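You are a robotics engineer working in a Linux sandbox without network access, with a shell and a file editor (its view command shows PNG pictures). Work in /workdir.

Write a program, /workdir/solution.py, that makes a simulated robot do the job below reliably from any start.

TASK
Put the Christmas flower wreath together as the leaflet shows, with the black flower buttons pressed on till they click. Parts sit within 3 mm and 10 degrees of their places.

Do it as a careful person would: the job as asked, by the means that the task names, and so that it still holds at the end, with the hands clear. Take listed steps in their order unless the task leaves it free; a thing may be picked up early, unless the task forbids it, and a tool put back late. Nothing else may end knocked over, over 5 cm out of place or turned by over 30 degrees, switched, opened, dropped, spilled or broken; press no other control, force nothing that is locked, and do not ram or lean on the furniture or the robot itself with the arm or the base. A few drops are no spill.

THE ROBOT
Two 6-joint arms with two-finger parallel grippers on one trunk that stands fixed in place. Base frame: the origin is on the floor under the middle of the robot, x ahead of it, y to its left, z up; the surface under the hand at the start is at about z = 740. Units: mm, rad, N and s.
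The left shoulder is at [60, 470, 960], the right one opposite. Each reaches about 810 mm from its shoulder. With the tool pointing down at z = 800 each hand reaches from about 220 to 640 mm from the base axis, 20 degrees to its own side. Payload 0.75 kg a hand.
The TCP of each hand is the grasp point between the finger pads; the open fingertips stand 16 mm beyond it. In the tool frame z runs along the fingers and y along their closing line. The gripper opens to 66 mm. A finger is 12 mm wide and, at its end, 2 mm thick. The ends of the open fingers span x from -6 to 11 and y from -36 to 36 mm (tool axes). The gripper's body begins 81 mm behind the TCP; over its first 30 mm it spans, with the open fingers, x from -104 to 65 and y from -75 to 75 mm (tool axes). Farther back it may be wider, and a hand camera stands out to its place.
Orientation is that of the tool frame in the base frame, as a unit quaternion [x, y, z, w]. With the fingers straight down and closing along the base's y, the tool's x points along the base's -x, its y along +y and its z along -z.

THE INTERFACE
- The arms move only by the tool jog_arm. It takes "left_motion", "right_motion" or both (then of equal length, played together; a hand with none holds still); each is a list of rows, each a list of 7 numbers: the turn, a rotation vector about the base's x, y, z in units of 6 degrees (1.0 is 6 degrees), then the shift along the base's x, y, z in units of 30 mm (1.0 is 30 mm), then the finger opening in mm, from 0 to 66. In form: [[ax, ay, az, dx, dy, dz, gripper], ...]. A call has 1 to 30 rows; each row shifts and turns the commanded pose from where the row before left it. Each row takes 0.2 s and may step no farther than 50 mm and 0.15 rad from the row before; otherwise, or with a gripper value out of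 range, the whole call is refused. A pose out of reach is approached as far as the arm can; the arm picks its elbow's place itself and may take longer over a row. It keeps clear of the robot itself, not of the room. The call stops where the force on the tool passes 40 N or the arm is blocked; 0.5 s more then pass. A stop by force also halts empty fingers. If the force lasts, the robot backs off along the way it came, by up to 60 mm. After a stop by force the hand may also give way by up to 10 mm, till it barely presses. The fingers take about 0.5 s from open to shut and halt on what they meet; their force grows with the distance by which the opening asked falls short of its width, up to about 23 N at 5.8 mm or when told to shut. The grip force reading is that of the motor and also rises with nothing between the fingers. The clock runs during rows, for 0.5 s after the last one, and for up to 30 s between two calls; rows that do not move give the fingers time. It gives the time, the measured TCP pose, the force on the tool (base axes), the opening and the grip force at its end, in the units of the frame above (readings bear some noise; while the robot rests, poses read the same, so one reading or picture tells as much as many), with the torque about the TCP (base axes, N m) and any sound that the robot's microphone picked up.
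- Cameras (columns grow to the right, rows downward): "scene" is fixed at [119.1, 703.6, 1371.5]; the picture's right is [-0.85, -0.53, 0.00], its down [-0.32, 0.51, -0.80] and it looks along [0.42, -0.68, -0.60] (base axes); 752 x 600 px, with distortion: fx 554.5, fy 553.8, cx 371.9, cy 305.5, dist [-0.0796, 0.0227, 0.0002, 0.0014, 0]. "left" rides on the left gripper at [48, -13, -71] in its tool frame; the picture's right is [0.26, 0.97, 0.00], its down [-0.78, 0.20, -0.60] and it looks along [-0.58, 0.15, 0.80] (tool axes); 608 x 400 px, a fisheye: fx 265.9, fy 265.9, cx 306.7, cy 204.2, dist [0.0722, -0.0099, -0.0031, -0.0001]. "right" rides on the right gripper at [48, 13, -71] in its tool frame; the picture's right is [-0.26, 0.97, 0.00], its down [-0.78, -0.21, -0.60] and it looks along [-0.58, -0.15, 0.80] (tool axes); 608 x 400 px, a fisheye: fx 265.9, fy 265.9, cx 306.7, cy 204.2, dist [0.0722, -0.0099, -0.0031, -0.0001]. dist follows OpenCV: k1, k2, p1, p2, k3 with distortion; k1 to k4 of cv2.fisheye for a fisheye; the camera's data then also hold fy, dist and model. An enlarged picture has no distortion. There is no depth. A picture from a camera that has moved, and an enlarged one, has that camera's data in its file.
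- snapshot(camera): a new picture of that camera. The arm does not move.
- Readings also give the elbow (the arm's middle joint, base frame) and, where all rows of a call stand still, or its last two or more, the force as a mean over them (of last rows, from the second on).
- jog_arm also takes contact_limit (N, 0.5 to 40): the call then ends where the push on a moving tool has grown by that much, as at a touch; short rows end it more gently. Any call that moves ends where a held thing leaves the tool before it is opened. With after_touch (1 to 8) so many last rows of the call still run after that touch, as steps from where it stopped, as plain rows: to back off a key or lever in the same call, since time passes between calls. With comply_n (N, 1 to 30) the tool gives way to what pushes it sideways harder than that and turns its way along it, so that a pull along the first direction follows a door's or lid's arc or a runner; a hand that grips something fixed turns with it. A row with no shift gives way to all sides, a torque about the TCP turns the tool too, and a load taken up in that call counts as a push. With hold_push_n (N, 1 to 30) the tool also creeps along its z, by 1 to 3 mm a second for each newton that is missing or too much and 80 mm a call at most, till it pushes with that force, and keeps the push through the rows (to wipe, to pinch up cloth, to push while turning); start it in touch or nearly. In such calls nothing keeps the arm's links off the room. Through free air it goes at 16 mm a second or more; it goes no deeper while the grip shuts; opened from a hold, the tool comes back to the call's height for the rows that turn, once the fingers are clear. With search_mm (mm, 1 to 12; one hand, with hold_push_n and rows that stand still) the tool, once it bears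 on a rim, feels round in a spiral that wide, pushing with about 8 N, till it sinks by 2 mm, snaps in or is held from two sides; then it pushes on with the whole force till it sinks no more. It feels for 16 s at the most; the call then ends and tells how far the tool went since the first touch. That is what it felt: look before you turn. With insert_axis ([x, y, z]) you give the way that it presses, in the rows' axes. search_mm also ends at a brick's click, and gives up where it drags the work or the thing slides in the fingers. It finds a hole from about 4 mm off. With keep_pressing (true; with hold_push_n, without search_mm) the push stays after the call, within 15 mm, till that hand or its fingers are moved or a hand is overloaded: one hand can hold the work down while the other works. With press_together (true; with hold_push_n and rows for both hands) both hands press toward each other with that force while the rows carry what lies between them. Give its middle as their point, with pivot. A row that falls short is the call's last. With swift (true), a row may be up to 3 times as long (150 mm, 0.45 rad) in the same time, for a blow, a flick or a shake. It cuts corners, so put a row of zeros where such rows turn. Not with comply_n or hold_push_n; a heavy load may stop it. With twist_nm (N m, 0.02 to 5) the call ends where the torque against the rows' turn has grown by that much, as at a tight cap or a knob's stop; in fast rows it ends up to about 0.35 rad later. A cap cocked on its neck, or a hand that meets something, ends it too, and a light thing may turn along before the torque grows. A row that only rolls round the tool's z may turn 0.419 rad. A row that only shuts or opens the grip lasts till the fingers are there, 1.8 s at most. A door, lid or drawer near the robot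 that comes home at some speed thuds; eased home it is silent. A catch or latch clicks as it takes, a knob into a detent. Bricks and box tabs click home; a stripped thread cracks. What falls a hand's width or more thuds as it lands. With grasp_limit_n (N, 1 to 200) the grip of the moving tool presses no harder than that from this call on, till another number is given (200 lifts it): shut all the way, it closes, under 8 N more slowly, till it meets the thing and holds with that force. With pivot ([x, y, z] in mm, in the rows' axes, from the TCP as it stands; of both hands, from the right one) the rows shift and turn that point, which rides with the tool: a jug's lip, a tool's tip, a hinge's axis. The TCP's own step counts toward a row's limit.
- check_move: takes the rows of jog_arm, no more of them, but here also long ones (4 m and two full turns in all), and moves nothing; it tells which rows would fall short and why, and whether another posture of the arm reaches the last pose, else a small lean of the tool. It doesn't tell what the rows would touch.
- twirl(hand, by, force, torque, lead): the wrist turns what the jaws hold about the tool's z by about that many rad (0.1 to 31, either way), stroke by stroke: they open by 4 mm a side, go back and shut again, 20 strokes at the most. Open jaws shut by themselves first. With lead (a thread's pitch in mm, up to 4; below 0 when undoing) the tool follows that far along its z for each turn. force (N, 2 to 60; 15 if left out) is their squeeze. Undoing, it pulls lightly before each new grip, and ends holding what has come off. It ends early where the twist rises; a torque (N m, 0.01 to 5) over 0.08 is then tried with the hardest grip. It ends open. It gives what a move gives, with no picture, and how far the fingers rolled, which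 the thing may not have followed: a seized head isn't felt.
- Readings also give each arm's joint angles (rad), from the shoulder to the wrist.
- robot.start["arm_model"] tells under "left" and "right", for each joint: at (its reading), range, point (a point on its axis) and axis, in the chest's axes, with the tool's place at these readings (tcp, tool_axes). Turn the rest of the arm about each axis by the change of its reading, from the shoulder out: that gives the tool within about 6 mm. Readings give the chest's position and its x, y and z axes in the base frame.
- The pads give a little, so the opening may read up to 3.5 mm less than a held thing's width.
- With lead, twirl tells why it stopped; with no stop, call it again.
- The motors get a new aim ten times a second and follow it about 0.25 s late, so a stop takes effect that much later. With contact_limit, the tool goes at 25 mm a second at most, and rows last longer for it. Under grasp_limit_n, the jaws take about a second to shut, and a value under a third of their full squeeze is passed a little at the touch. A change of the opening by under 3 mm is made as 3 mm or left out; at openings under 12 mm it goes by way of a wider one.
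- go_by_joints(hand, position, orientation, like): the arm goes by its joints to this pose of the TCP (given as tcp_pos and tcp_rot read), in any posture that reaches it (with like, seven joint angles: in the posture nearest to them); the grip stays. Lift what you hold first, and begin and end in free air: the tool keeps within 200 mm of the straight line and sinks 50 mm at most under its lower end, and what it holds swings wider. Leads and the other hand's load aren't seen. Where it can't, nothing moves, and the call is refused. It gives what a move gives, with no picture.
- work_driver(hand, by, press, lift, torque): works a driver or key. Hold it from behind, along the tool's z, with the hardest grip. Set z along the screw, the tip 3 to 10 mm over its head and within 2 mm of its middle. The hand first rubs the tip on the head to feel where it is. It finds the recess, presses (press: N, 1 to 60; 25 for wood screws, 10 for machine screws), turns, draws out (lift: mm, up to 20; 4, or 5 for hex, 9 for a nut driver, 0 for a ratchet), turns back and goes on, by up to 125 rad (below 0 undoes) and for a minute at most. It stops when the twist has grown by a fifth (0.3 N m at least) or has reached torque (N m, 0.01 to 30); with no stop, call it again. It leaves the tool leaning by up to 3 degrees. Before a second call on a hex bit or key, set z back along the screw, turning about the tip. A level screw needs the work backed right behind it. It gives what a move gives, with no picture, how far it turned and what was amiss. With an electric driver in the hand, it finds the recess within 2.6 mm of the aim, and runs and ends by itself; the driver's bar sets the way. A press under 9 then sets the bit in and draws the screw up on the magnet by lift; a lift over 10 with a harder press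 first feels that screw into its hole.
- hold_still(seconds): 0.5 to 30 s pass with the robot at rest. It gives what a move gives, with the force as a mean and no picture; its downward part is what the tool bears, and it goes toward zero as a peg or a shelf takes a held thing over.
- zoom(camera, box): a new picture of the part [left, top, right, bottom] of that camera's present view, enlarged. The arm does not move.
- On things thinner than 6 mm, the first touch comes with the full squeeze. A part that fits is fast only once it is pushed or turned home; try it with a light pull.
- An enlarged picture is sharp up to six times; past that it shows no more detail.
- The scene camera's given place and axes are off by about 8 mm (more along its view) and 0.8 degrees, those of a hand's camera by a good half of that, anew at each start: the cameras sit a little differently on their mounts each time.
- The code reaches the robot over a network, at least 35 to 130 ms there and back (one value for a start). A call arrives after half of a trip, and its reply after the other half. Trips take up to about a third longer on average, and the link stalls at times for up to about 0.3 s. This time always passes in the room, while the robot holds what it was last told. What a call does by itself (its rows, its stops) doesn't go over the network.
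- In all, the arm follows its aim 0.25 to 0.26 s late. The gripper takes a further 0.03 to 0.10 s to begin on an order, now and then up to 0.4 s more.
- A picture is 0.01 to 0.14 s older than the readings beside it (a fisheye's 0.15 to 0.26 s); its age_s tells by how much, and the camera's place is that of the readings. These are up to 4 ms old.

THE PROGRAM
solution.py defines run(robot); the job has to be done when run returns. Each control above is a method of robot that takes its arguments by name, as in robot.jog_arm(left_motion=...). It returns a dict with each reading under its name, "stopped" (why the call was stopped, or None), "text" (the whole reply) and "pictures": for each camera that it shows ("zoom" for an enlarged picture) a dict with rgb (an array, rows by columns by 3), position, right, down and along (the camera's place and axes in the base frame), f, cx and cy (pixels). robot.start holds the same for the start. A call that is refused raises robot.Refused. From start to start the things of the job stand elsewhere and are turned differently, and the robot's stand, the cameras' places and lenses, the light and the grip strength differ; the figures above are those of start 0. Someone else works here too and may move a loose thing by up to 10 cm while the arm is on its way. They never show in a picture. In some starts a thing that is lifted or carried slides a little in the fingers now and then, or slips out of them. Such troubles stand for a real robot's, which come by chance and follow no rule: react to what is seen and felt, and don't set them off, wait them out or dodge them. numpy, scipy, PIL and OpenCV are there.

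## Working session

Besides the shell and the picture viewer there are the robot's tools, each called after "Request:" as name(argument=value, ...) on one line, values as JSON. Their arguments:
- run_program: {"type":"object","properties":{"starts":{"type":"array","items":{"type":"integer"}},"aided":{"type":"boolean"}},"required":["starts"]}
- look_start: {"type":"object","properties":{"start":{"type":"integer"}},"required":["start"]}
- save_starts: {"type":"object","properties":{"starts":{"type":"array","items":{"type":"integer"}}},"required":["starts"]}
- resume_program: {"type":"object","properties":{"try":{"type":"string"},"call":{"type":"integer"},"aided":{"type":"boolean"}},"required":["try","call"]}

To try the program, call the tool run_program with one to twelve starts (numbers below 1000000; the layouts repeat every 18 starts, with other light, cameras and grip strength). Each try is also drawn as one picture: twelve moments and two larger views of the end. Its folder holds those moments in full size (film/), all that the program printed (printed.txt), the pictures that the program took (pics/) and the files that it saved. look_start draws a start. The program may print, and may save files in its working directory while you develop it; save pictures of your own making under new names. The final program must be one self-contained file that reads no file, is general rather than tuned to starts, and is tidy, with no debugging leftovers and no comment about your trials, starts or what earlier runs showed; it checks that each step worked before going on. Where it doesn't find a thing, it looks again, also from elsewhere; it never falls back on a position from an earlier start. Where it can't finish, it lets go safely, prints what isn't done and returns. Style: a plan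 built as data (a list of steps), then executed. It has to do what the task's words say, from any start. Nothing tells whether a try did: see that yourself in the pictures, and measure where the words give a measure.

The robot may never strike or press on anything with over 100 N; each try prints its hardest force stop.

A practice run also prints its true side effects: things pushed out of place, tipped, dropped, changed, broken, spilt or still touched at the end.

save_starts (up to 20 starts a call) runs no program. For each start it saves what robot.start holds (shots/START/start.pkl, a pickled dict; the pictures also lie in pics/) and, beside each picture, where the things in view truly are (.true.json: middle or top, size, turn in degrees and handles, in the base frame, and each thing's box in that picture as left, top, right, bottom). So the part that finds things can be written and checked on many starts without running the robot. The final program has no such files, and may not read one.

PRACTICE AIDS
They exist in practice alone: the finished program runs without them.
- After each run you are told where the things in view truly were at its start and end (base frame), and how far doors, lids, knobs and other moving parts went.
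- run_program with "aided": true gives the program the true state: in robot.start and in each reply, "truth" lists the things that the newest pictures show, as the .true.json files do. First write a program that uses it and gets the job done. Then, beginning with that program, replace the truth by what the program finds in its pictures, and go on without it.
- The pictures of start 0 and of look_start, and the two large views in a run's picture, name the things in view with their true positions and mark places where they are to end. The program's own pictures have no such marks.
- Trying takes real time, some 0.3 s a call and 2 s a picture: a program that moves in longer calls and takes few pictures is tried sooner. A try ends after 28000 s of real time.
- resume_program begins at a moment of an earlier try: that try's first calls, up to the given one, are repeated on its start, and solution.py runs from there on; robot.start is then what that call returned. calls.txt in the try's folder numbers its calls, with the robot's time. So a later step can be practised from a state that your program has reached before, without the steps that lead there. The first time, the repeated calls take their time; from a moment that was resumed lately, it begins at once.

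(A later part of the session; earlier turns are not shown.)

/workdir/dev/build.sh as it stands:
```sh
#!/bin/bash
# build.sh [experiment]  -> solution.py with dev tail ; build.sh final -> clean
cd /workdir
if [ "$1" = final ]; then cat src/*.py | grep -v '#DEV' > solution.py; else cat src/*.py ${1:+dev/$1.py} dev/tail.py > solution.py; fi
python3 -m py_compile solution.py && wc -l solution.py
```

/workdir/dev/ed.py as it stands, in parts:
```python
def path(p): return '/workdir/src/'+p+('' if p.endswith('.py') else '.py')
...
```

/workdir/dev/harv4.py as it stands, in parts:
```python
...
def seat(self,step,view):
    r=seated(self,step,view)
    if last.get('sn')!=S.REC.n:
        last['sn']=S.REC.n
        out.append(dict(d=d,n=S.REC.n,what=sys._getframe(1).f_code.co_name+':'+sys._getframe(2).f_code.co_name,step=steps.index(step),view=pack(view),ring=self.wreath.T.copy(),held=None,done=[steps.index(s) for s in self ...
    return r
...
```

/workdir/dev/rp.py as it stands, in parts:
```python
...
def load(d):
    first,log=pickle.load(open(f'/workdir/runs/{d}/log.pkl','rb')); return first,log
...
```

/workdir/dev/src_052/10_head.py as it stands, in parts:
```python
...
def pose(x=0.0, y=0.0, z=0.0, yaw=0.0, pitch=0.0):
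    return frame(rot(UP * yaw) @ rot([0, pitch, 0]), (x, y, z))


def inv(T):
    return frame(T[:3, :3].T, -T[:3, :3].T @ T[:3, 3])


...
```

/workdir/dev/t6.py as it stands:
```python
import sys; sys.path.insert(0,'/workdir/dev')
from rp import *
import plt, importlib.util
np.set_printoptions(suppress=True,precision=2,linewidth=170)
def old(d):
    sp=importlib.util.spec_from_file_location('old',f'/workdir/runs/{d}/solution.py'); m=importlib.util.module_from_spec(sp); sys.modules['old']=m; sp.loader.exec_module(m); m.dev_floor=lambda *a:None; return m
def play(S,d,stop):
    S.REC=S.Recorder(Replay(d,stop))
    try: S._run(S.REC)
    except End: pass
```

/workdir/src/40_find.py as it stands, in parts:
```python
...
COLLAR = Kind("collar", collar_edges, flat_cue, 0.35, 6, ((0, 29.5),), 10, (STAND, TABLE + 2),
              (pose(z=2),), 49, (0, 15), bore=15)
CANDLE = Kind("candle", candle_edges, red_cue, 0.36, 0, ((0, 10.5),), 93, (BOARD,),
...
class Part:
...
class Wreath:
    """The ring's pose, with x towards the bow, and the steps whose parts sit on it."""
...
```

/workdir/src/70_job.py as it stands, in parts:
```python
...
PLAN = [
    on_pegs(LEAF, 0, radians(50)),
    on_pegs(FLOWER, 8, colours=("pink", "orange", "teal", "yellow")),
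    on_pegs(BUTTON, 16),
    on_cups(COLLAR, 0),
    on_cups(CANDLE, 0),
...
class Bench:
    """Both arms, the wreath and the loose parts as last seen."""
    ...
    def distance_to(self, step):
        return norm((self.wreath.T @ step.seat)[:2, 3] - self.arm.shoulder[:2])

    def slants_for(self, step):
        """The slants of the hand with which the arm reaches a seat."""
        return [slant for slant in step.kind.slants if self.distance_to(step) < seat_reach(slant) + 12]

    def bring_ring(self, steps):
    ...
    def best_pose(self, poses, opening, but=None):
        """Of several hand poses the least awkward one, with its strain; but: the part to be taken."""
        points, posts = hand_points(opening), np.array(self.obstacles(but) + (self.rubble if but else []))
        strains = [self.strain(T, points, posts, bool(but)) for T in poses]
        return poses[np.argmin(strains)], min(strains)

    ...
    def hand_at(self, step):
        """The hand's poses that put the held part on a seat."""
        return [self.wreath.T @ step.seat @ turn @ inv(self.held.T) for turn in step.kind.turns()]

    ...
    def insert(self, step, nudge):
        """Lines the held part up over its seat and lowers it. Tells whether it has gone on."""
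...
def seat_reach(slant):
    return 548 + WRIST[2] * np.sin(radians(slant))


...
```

View /tmp/m1.png

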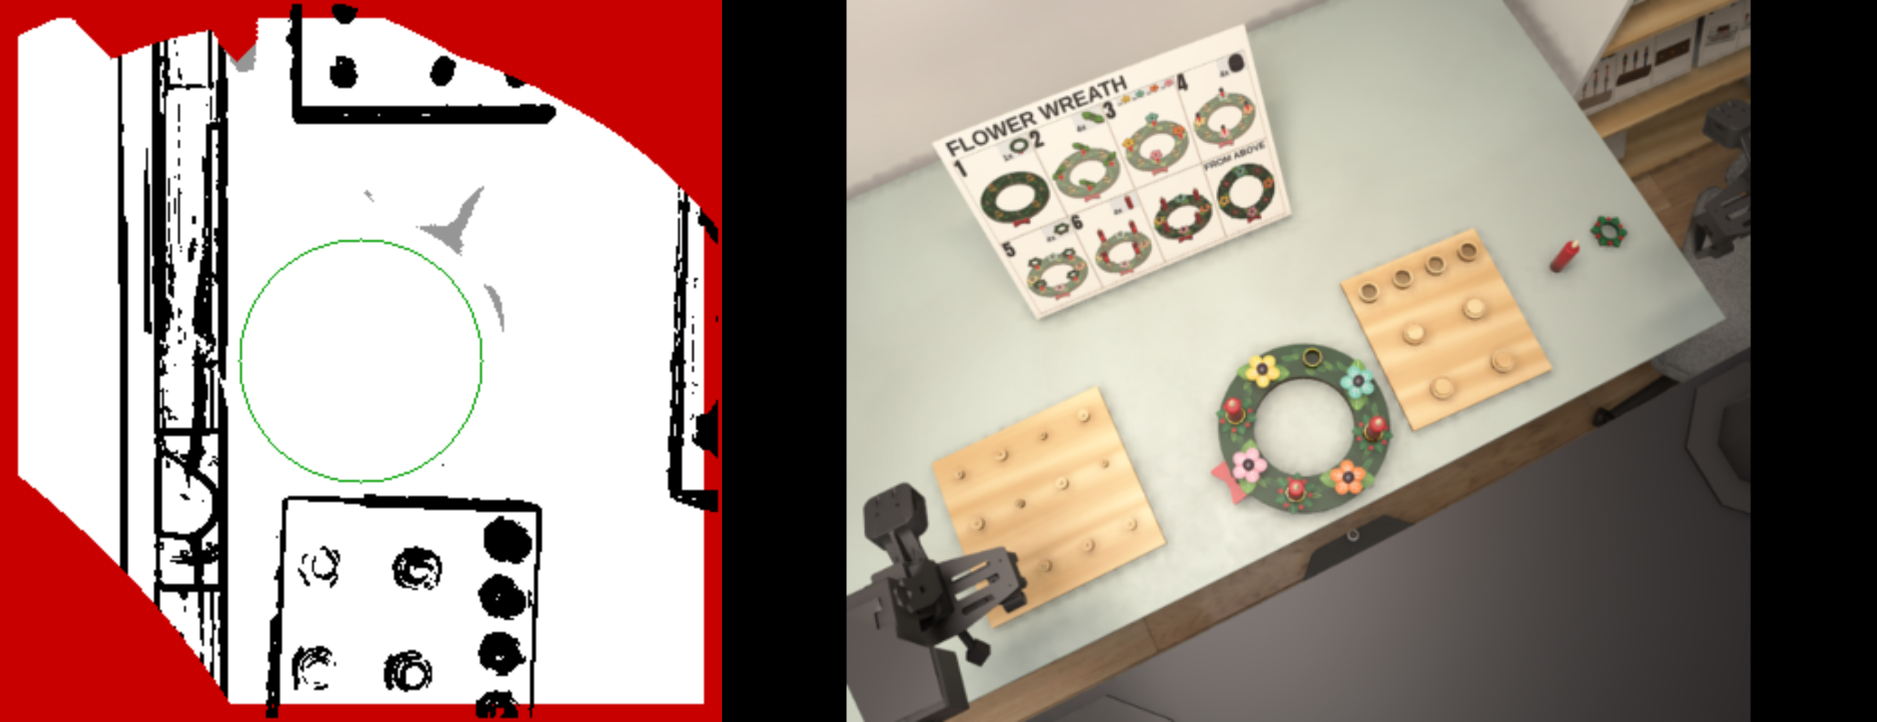

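```bash
cd /workdir; cat > dev/t28.py <<'EOF'
import sys; sys.path.insert(0,'/workdir/dev')
from t6 import *
d='054_start730'; S=old(d); S.note=lambda *a:None
class R: start=load(d)[0]
b=S.Bench(R); arm=b.arm=b.arms['right']
steps=[s for st in S.PLAN for s in st]
def trial(cx,cy,yaw,k):
    b.wreath.T=S.pose(cx,cy,754,np.radians(yaw)); b.wreath.done=[s for s in steps if s not in (steps[12+k],steps[16+k])]
    st=steps[12+k]; out=[round(b.distance_to(st))]
    for slant in (0,15,22,30):
        grip=S.COLLAR.grips[0]@S.pose(z=6,pitch=-np.radians(slant))@S.pose(z=-6)
        b.held=S.Part(S.COLLAR,S.inv(grip))
        out.append(round(b.best_pose(b.hand_at(st),57)[1],1))
    return out
print(trial(368,57,100.5,2))
for c in ((368,57),(420,20),(430,-70),(380,130)):
    for a in range(0,360,20):
        print(c,a,trial(*c,a,0))
EOF
python dev/t28.py | awk 'NR==1 || /\[(5[5-9]|6[0-7])/'; grep -c CHECK runs/054_*/notes.txt; grep -h -A12 REVIEW runs/054_*/notes.txt runs/050_*/notes.txt | grep CHECK | awk '{q=$(NF-1); n++; if(q<0.4||$NF<=30) bad++} END{print n,bad}'
```

```text
[611, inf, np.float64(3.8), np.float64(2.7), np.float64(3.7)]
(368, 57) 80 [657, inf, inf, np.float64(5.5), np.float64(4.1)]
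(368, 57) 100 [626, inf, np.float64(4.6), np.float64(3.4), np.float64(3.9)]
(368, 57) 120 [592, inf, np.float64(2.6), np.float64(2.9), np.float64(4.1)]
(368, 57) 140 [560, np.float64(1.7), np.float64(2.0), np.float64(3.3), np.float64(4.1)]
(368, 57) 260 [577, np.float64(3.3), np.float64(1.8), np.float64(2.5), np.float64(3.9)]
(368, 57) 280 [610, inf, np.float64(3.7), np.float64(2.7), np.float64(3.7)]
(368, 57) 300 [643, inf, inf, np.float64(4.4), np.float64(3.5)]
(368, 57) 320 [672, inf, inf, inf, np.float64(5.7)]
(420, 20) 60 [673, inf, inf, inf, np.float64(6.0)]
(420, 20) 80 [646, inf, inf, np.float64(4.6), np.float64(3.5)]
(420, 20) 100 [614, inf, np.float64(3.9), np.float64(2.7), np.float64(4.1)]
(420, 20) 120 [580, np.float64(3.9), np.float64(2.3), np.float64(3.0), np.float64(4.0)]
(420, 20) 240 [553, np.float64(1.0), np.float64(1.6), np.float64(2.9), np.float64(4.2)]
(420, 20) 260 [584, np.float64(5.0), np.float64(1.9), np.float64(2.7), np.float64(4.1)]
(420, 20) 280 [618, inf, np.float64(4.1), np.float64(2.9), np.float64(3.9)]
(420, 20) 300 [650, inf, inf, np.float64(4.9), np.float64(3.6)]
(420, 20) 320 [677, inf, inf, inf, np.float64(6.5)]
(430, -70) 0 [643, inf, inf, np.float64(7.0), np.float64(9.2)]
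(430, -70) 20 [639, inf, inf, np.float64(7.2), np.float64(6.1)]
(430, -70) 40 [625, inf, np.float64(5.1), np.float64(4.0), np.float64(3.6)]
(430, -70) 60 [603, inf, np.float64(2.5), np.float64(2.5), np.float64(4.6)]
(430, -70) 80 [574, np.float64(2.9), np.float64(1.7), np.float64(2.5), np.float64(5.3)]
(430, -70) 280 [567, np.float64(2.4), np.float64(1.8), np.float64(2.7), np.float64(4.0)]
(430, -70) 300 [597, inf, np.float64(1.9), np.float64(2.4), np.float64(4.8)]
(430, -70) 320 [621, inf, np.float64(4.5), np.float64(3.4), np.float64(3.9)]
(430, -70) 340 [636, inf, inf, np.float64(6.1), np.float64(5.5)]
(380, 130) 120 [665, inf, inf, inf, np.float64(11.7)]
(380, 130) 140 [632, inf, np.float64(5.2), np.float64(6.2), np.float64(7.1)]
(380, 130) 160 [605, inf, np.float64(3.4), np.float64(3.7), np.float64(3.9)]
(380, 130) 180 [588, inf, np.float64(1.9), np.float64(2.6), np.float64(4.8)]
(380, 130) 200 [583, np.float64(5.0), np.float64(1.6), np.float64(2.4), np.float64(4.1)]
(380, 130) 220 [592, inf, np.float64(2.3), np.float64(2.8), np.float64(4.2)]
(380, 130) 240 [613, inf, np.float64(3.3), np.float64(2.5), np.float64(4.4)]
(380, 130) 260 [642, inf, inf, np.float64(4.5), np.float64(3.6)]
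(380, 130) 280 [675, inf, inf, inf, inf]
runs/054_start504/notes.txt:94
runs/054_start513/notes.txt:112
runs/054_start612/notes.txt:111
runs/054_start613/notes.txt:118
runs/054_start628/notes.txt:126
runs/054_start727/notes.txt:114
runs/054_start730/notes.txt:135
runs/054_start732/notes.txt:115
766 170
```

```bash
cd /workdir; python - <<'EOF'
def sub(f,a,b):
    s=open(f).read(); assert s.count(a)==1,(a,s.count(a)); open(f,'w').write(s.replace(a,b))
sub('src/40_find.py','(pose(z=2),), 49, (0, 15), bore=15)','(pose(z=2),), 49, (0, 15, 22), bore=15)')
sub('src/70_job.py','''        """The slants of the hand with which the arm reaches a seat."""
        return [slant for slant in step.kind.slants if self.distance_to(step) < seat_reach(slant) + 12]
''','''        """The two least slants of the hand with which the arm reaches a seat."""
        return [slant for slant in step.kind.slants if self.distance_to(step) < seat_reach(slant) + 12][:2]
''')
EOF
sed -n 1478,1500p runs/054_start730/calls.txt | tr '\n' ';'
cat > dev/x8.py <<'EOF'

# experiment: resume with all but one collar and its candle mounted; the collar is gripped with the spare slant
_steps=[s for st in PLAN for s in st]
def _init(self): self.T,self.done=None,[s for k,s in enumerate(_steps) if k not in (14,18)]
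Wreath.__init__=_init
COLLAR.__dict__['slants']=(0,22)
EOF
dev/build.sh x8
```

```text
1478 2321.5 s go_by_joints;1479 2321.6 s snapshot;1480 2323.5 s jog_arm;1481 2324.3 s go_by_joints;1482 2324.4 s snapshot;1483 2326.5 s jog_arm;1484 2327.4 s go_by_joints;1485 2327.5 s snapshot;1486 2329.1 s jog_arm;1487 2330.8 s jog_arm;1488 2333.4 s jog_arm;1489 2334.2 s go_by_joints;1490 2334.4 s snapshot;1491 2338.3 s jog_arm;1492 2339.1 s go_by_joints;1493 2339.3 s snapshot;1494 2341.6 s jog_arm;1495 2342.4 s go_by_joints;1496 2342.5 s snapshot;1497 2346.1 s jog_arm;1498 2347.0 s go_by_joints;1499 2347.1 s snapshot;1500 2349.9 s jog_arm;2182 solution.py
```

Request:
resume_program(try="054_start730", call=1489)

```text
start 730: the program ran to its end; ended at 2680 s after 210 calls; force stops 0; side effects: none; picture: runs/055_start730/film.png
truly, at the start (base frame, mm): wreath ring middle [512.0, 94.0, 759.0], turned -12.0 degrees; wooden leaf pair middle [350.0, 526.0, 760.0], turned -180.0 degrees; pink wooden flower middle [520.0, 464.0, 760.0], turned 90.0 degrees; holly collar middle [329.0, -144.0, 761.0], turned 118.0 degrees; red battery candle middle [506.0, -118.0, 794.0], turned 88.0 degrees; wooden leaf pair middle [350.0, 462.0, 760.0], turned -180.0 degrees; orange wooden flower middle [443.0, 527.0, 760.0], turned 115.0 degrees; holly collar middle [325.0, -244.0, 761.0], turned 118.0 degrees; red battery candle middle [503.0, -174.0, 794.0], turned 88.0 degrees; wooden leaf pair middle [350.0, 398.0, 760.0], turned -180.0 degrees; teal wooden flower middle [443.0, 399.0, 760.0], turned 140.0 degrees; holly collar middle [419.0, -148.0, 761.0], turned 118.0 degrees; red battery candle middle [501.0, -230.0, 794.0], turned 88.0 degrees;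 wooden leaf pair middle [350.0, 334.0, 760.0], turned -180.0 degrees; yellow wooden flower middle [518.0, 334.0, 760.0], turned 165.0 degrees; holly collar middle [415.0, -248.0, 761.0], turned 118.0 degrees
truly, at the end (base frame, mm): wreath ring middle [365.0, 69.0, 759.0], turned -169.0 degrees; wooden leaf pair middle [349.0, 154.0, 758.0], turned 151.0 degrees; pink wooden flower middle [349.0, 155.0, 766.0], turned 100.0 degrees; holly collar middle [287.0, 113.0, 759.0], turned 26.0 degrees; red battery candle middle [448.0, 5.0, 801.0], turned 90.0 degrees; wooden leaf pair middle [462.0, 77.0, 758.0], turned 61.0 degrees; orange wooden flower middle [274.0, 39.0, 766.0], turned -23.0 degrees; holly collar middle [448.0, 4.0, 759.0], turned -33.0 degrees; red battery candle middle [287.0, 112.0, 801.0], turned 129.0 degrees; wooden leaf pair middle [386.0, -36.0, 758.0], turned -29.0 degrees; teal wooden flower middle [386.0, -35.0, 766.0], turned 138.0 degrees; holly collar middle [421.0, 139.0, 759.0], turned -65.0 degrees; red battery candle middle [422.0, 139.0, 801.0], turned 160.0 degrees; wooden leaf pair middle [273.0, 40.0, 758.0], turned 62.0 degrees; yellow wooden flower middle [463.0, 79.0, 766.0], turned 84.0 degrees; holly collar middle [314.0, -22.0, 759.0], turned 116.0 degrees
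Setback: the hand does not get down far enough.
The wreath is complete.
```

```bash
cd /workdir; grep -E 'STEP|plan|TROUBLE|STOP|held|CHECK|gap|bears|pose cost' runs/055_start730/notes.txt | cut -c1-170 | head -60; grep -B8 TROUBLE runs/055_start730/notes.txt | cut -c1-170
```

```text
[61 2421] plan -16.64 0 7 471 inf None 0
[61 2421] STEP collar None [ -68.94  -68.94    0.      0.      0.   -135.  ] 616.95
[61 2421] pose cost 4.38 None
[64 2428] pose cost 4.57 None
[69 2438] gap 48.10
[73 2446] held [ -3.16   0.13  -1.83   0.67  22.44 -61.14] 0.72 gap 48.10
[79 2455] held [ -1.42  -0.09  -2.86   0.48  16.29 -60.31] 0.76 gap 47.50
[85 2469] held [  0.35  -0.12  -3.66   1.52   5.21 -59.99] 0.73 gap 46.90
[87 2474] TROUBLE the hand does not get down far enough
[126 2538] CHECK candle [ 0.18 -0.45 -0.1  -0.26  0.08  0.  ] 0.78 52
[126 2538] CHECK candle [ 0.85 -0.28  3.15  0.01 -0.45  0.34] 0.82 77
[126 2538] CHECK candle [ 0.96 -0.42 -0.67  0.23  0.06  0.06] 0.76 95
[138 2554] plan -16.68 0 7 457 inf None 0
[138 2554] STEP collar None [ -68.94  -68.94    0.      0.      0.   -135.  ] 616.63
[138 2554] pose cost 3.30 None
[141 2561] pose cost 4.70 None
[144 2566] gap 48.00
[148 2574] held [ -3.37   0.08  -2.08  -0.27  21.69 -60.64] 0.73 gap 48.00
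[154 2583] held [ -3.29   0.05  -2.2   -0.32  21.58 -60.65] 0.73 gap 48.00
[159 2594] held [ -3.33   0.09  -2.17  -0.27  20.98 -60.56] 0.71 gap 48.00
[164 2599] held [ -3.11  -0.02  -2.11  -0.22  21.69 -60.42] 0.50 gap 47.90
[167 2602] CHECK collar [ 0.31 -0.17 -0.35 -0.09 -0.42  0.06] 0.66 181
[170 2606] CHECK candle [ 0.84 -0.75 -1.04 -0.08  0.07  0.02] 0.76 62
[170 2606] CHECK candle [ 0.6  -0.39  2.96 -0.04 -0.29  0.19] 0.81 76
[170 2606] CHECK candle [ 1.01 -0.56 -0.66  0.04 -0.03  0.03] 0.77 96
[170 2606] CHECK collar [ 0.94  0.39 -1.44 -0.16 -0.01  0.19] 0.59 162
[170 2606] STEP candle None [ -68.94  -68.94    0.      0.      0.   -135.  ] 616.71
[170 2606] pose cost 3.54 None
[173 2612] pose cost 3.54 None
[180 2625] gap 19.50
[184 2632] held [-21.34  -0.08 -44.74  -0.13  20.45  60.07] 0.63 gap 19.50
[184 2632] CHECK collar [ 0.07 -0.05 -0.66 -0.7   0.3   0.7 ] 0.66 141
[190 2646] held [-20.9   -0.13 -44.87  -0.15  20.02  60.11] 0.61 gap 19.50
[190 2646] CHECK collar [ 0.06  0.11 -0.76 -0.33  0.37  0.63] 0.66 135
[196 2659] held [-21.26  -0.11 -47.54  -0.15  19.17  60.19] 0.63 gap 19.50
[196 2659] CHECK collar [ 0.12  0.02 -0.76 -0.45  0.41  0.54] 0.66 136
[200 2664] held [-21.14  -0.35 -47.83  -0.3   19.43  60.17] 0.62 gap 19.50
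[203 2667] CHECK candle [-0.45 -0.21  0.53  0.37  0.23 -0.06] 0.55 70
[206 2671] CHECK candle [ 0.46 -0.6  -0.37 -0.39  0.11 -0.03] 0.78 100
[206 2671] CHECK candle [ 0.89 -0.29  3.27  0.13 -0.52  0.31] 0.80 75
[206 2671] CHECK candle [ 1.03 -0.32 -0.63  0.09 -0.01 -0.17] 0.75 94
[206 2671] CHECK candle [ 0.53  0.79 -0.96  0.03  0.12  0.11] 0.68 87
[83 2466] land [-1.96 -0.83 -0.99  5.45  7.29 -0.99] [ 0.81 -0.45 -1.14  0.2   0.19 -0.41]
[84 2469] land [-0.59  0.09 -0.19  1.01  0.68 -3.03] [ 0.02 -0.79 -1.54  2.38  3.1  -0.81]
[85 2469] slid? 0.31 0.73
[85 2469] held [  0.35  -0.12  -3.66   1.52   5.21 -59.99] 0.73 gap 46.90
[85 2469] ring [365.76  60.14 754.77  -0.12   0.08 102.33] q 0.55 66 marks 21 56 [0.25 0.18 0.36 0.31 0.44 0.31]
[85 2469] misfit [ 1.83  0.63 19.37] [ 6.16 -9.36  0.55]
[86 2472] land [-2.89  0.17 -1.26 -2.7   6.29  2.62] [-0.21 -0.75 -1.61  2.79  3.38 -2.02]
[87 2474] land [  7.8   -1.81  26.14  -2.46 -41.4   -4.73] [-1.37 -0.69 -2.11  1.71  5.89 -0.97]
[87 2474] TROUBLE the hand does not get down far enough
```

```bash
cd /workdir; dev/build.sh final; awk 'length>120' solution.py | wc -l; grep -nE 'note\(|dev_|#DEV|open\(|pickle|\(test\)' solution.py; diff dev/solution_052.py solution.py
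```

```text
2098 solution.py
0
638c638
<               (pose(z=2),), 49, (0, 15), bore=15)
---
>               (pose(z=2),), 49, (0, 15, 22), bore=15)
745a746,749
>     def uncovered(self):
>         """The steps whose parts are the topmost on their pegs and cups."""
>         return list({tuple(step.seat[:2, 3].round()): step for step in self.done}.values())
> 
1340a1345
>         self.doubted = []       # steps whose parts did not show when they were to be covered
1517,1518c1522,1523
<         """The slants of the hand with which the arm reaches a seat."""
<         return [slant for slant in step.kind.slants if self.distance_to(step) < seat_reach(slant) + 12]
---
>         """The two least slants of the hand with which the arm reaches a seat."""
>         return [slant for slant in step.kind.slants if self.distance_to(step) < seat_reach(slant) + 12][:2]
1827c1832
<         """Measures the held part and the ring; tells whether the ring is where it was expected."""
---
>         """Measures the held part and the ring. Gives the view, if the ring is where it was expected."""
1830c1835,1846
<         return self.see_ring(self.past_held(view), doubt) < 15
---
>         view = self.past_held(view)
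>         return view if self.see_ring(view, doubt) < 15 else None
> 
>     def observe_seat(self, step, doubt):
>         """Observes from above a seat, and makes sure that the part which is to be covered is still there."""
>         view = self.observe(doubt)
>         for base in self.wreath.uncovered() if view else ():
>             if apart(base.seat, step.seat) < 1 and self.doubted.count(base) < 2:
>                 if not self.is_seated(base, view, half_hidden=True):
>                     self.doubted.append(base)
>                     raise Trouble(f"the {base.kind.name} does not show under the {step.kind.name}")
>         return view
1846c1862
<             if not self.observe(1):
---
>             if not self.observe_seat(step, 1):
1870c1886
<             if not self.observe(6):
---
>             if not self.observe_seat(step, 6):
1910c1926
<     def is_seated(self, step, view):
---
>     def is_seated(self, step, view, half_hidden=False):
1914c1930,1931
<         seen = found.quality > kind.least and found.support > 30
---
>         quality, support = (0.3, 10) if half_hidden else (kind.least, 30)
>         seen = found.quality > quality and found.support > support
1948,1949c1965
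<         tops = {tuple(step.seat[:2, 3].round()): step for step in self.wreath.done}
<         steps = [step for step in tops.values() if step.kind is not BUTTON and self.redone.count(step) < 2]
---
>         steps = [step for step in self.wreath.uncovered() if step.kind is not BUTTON and self.redone.count(step) < 2]
```

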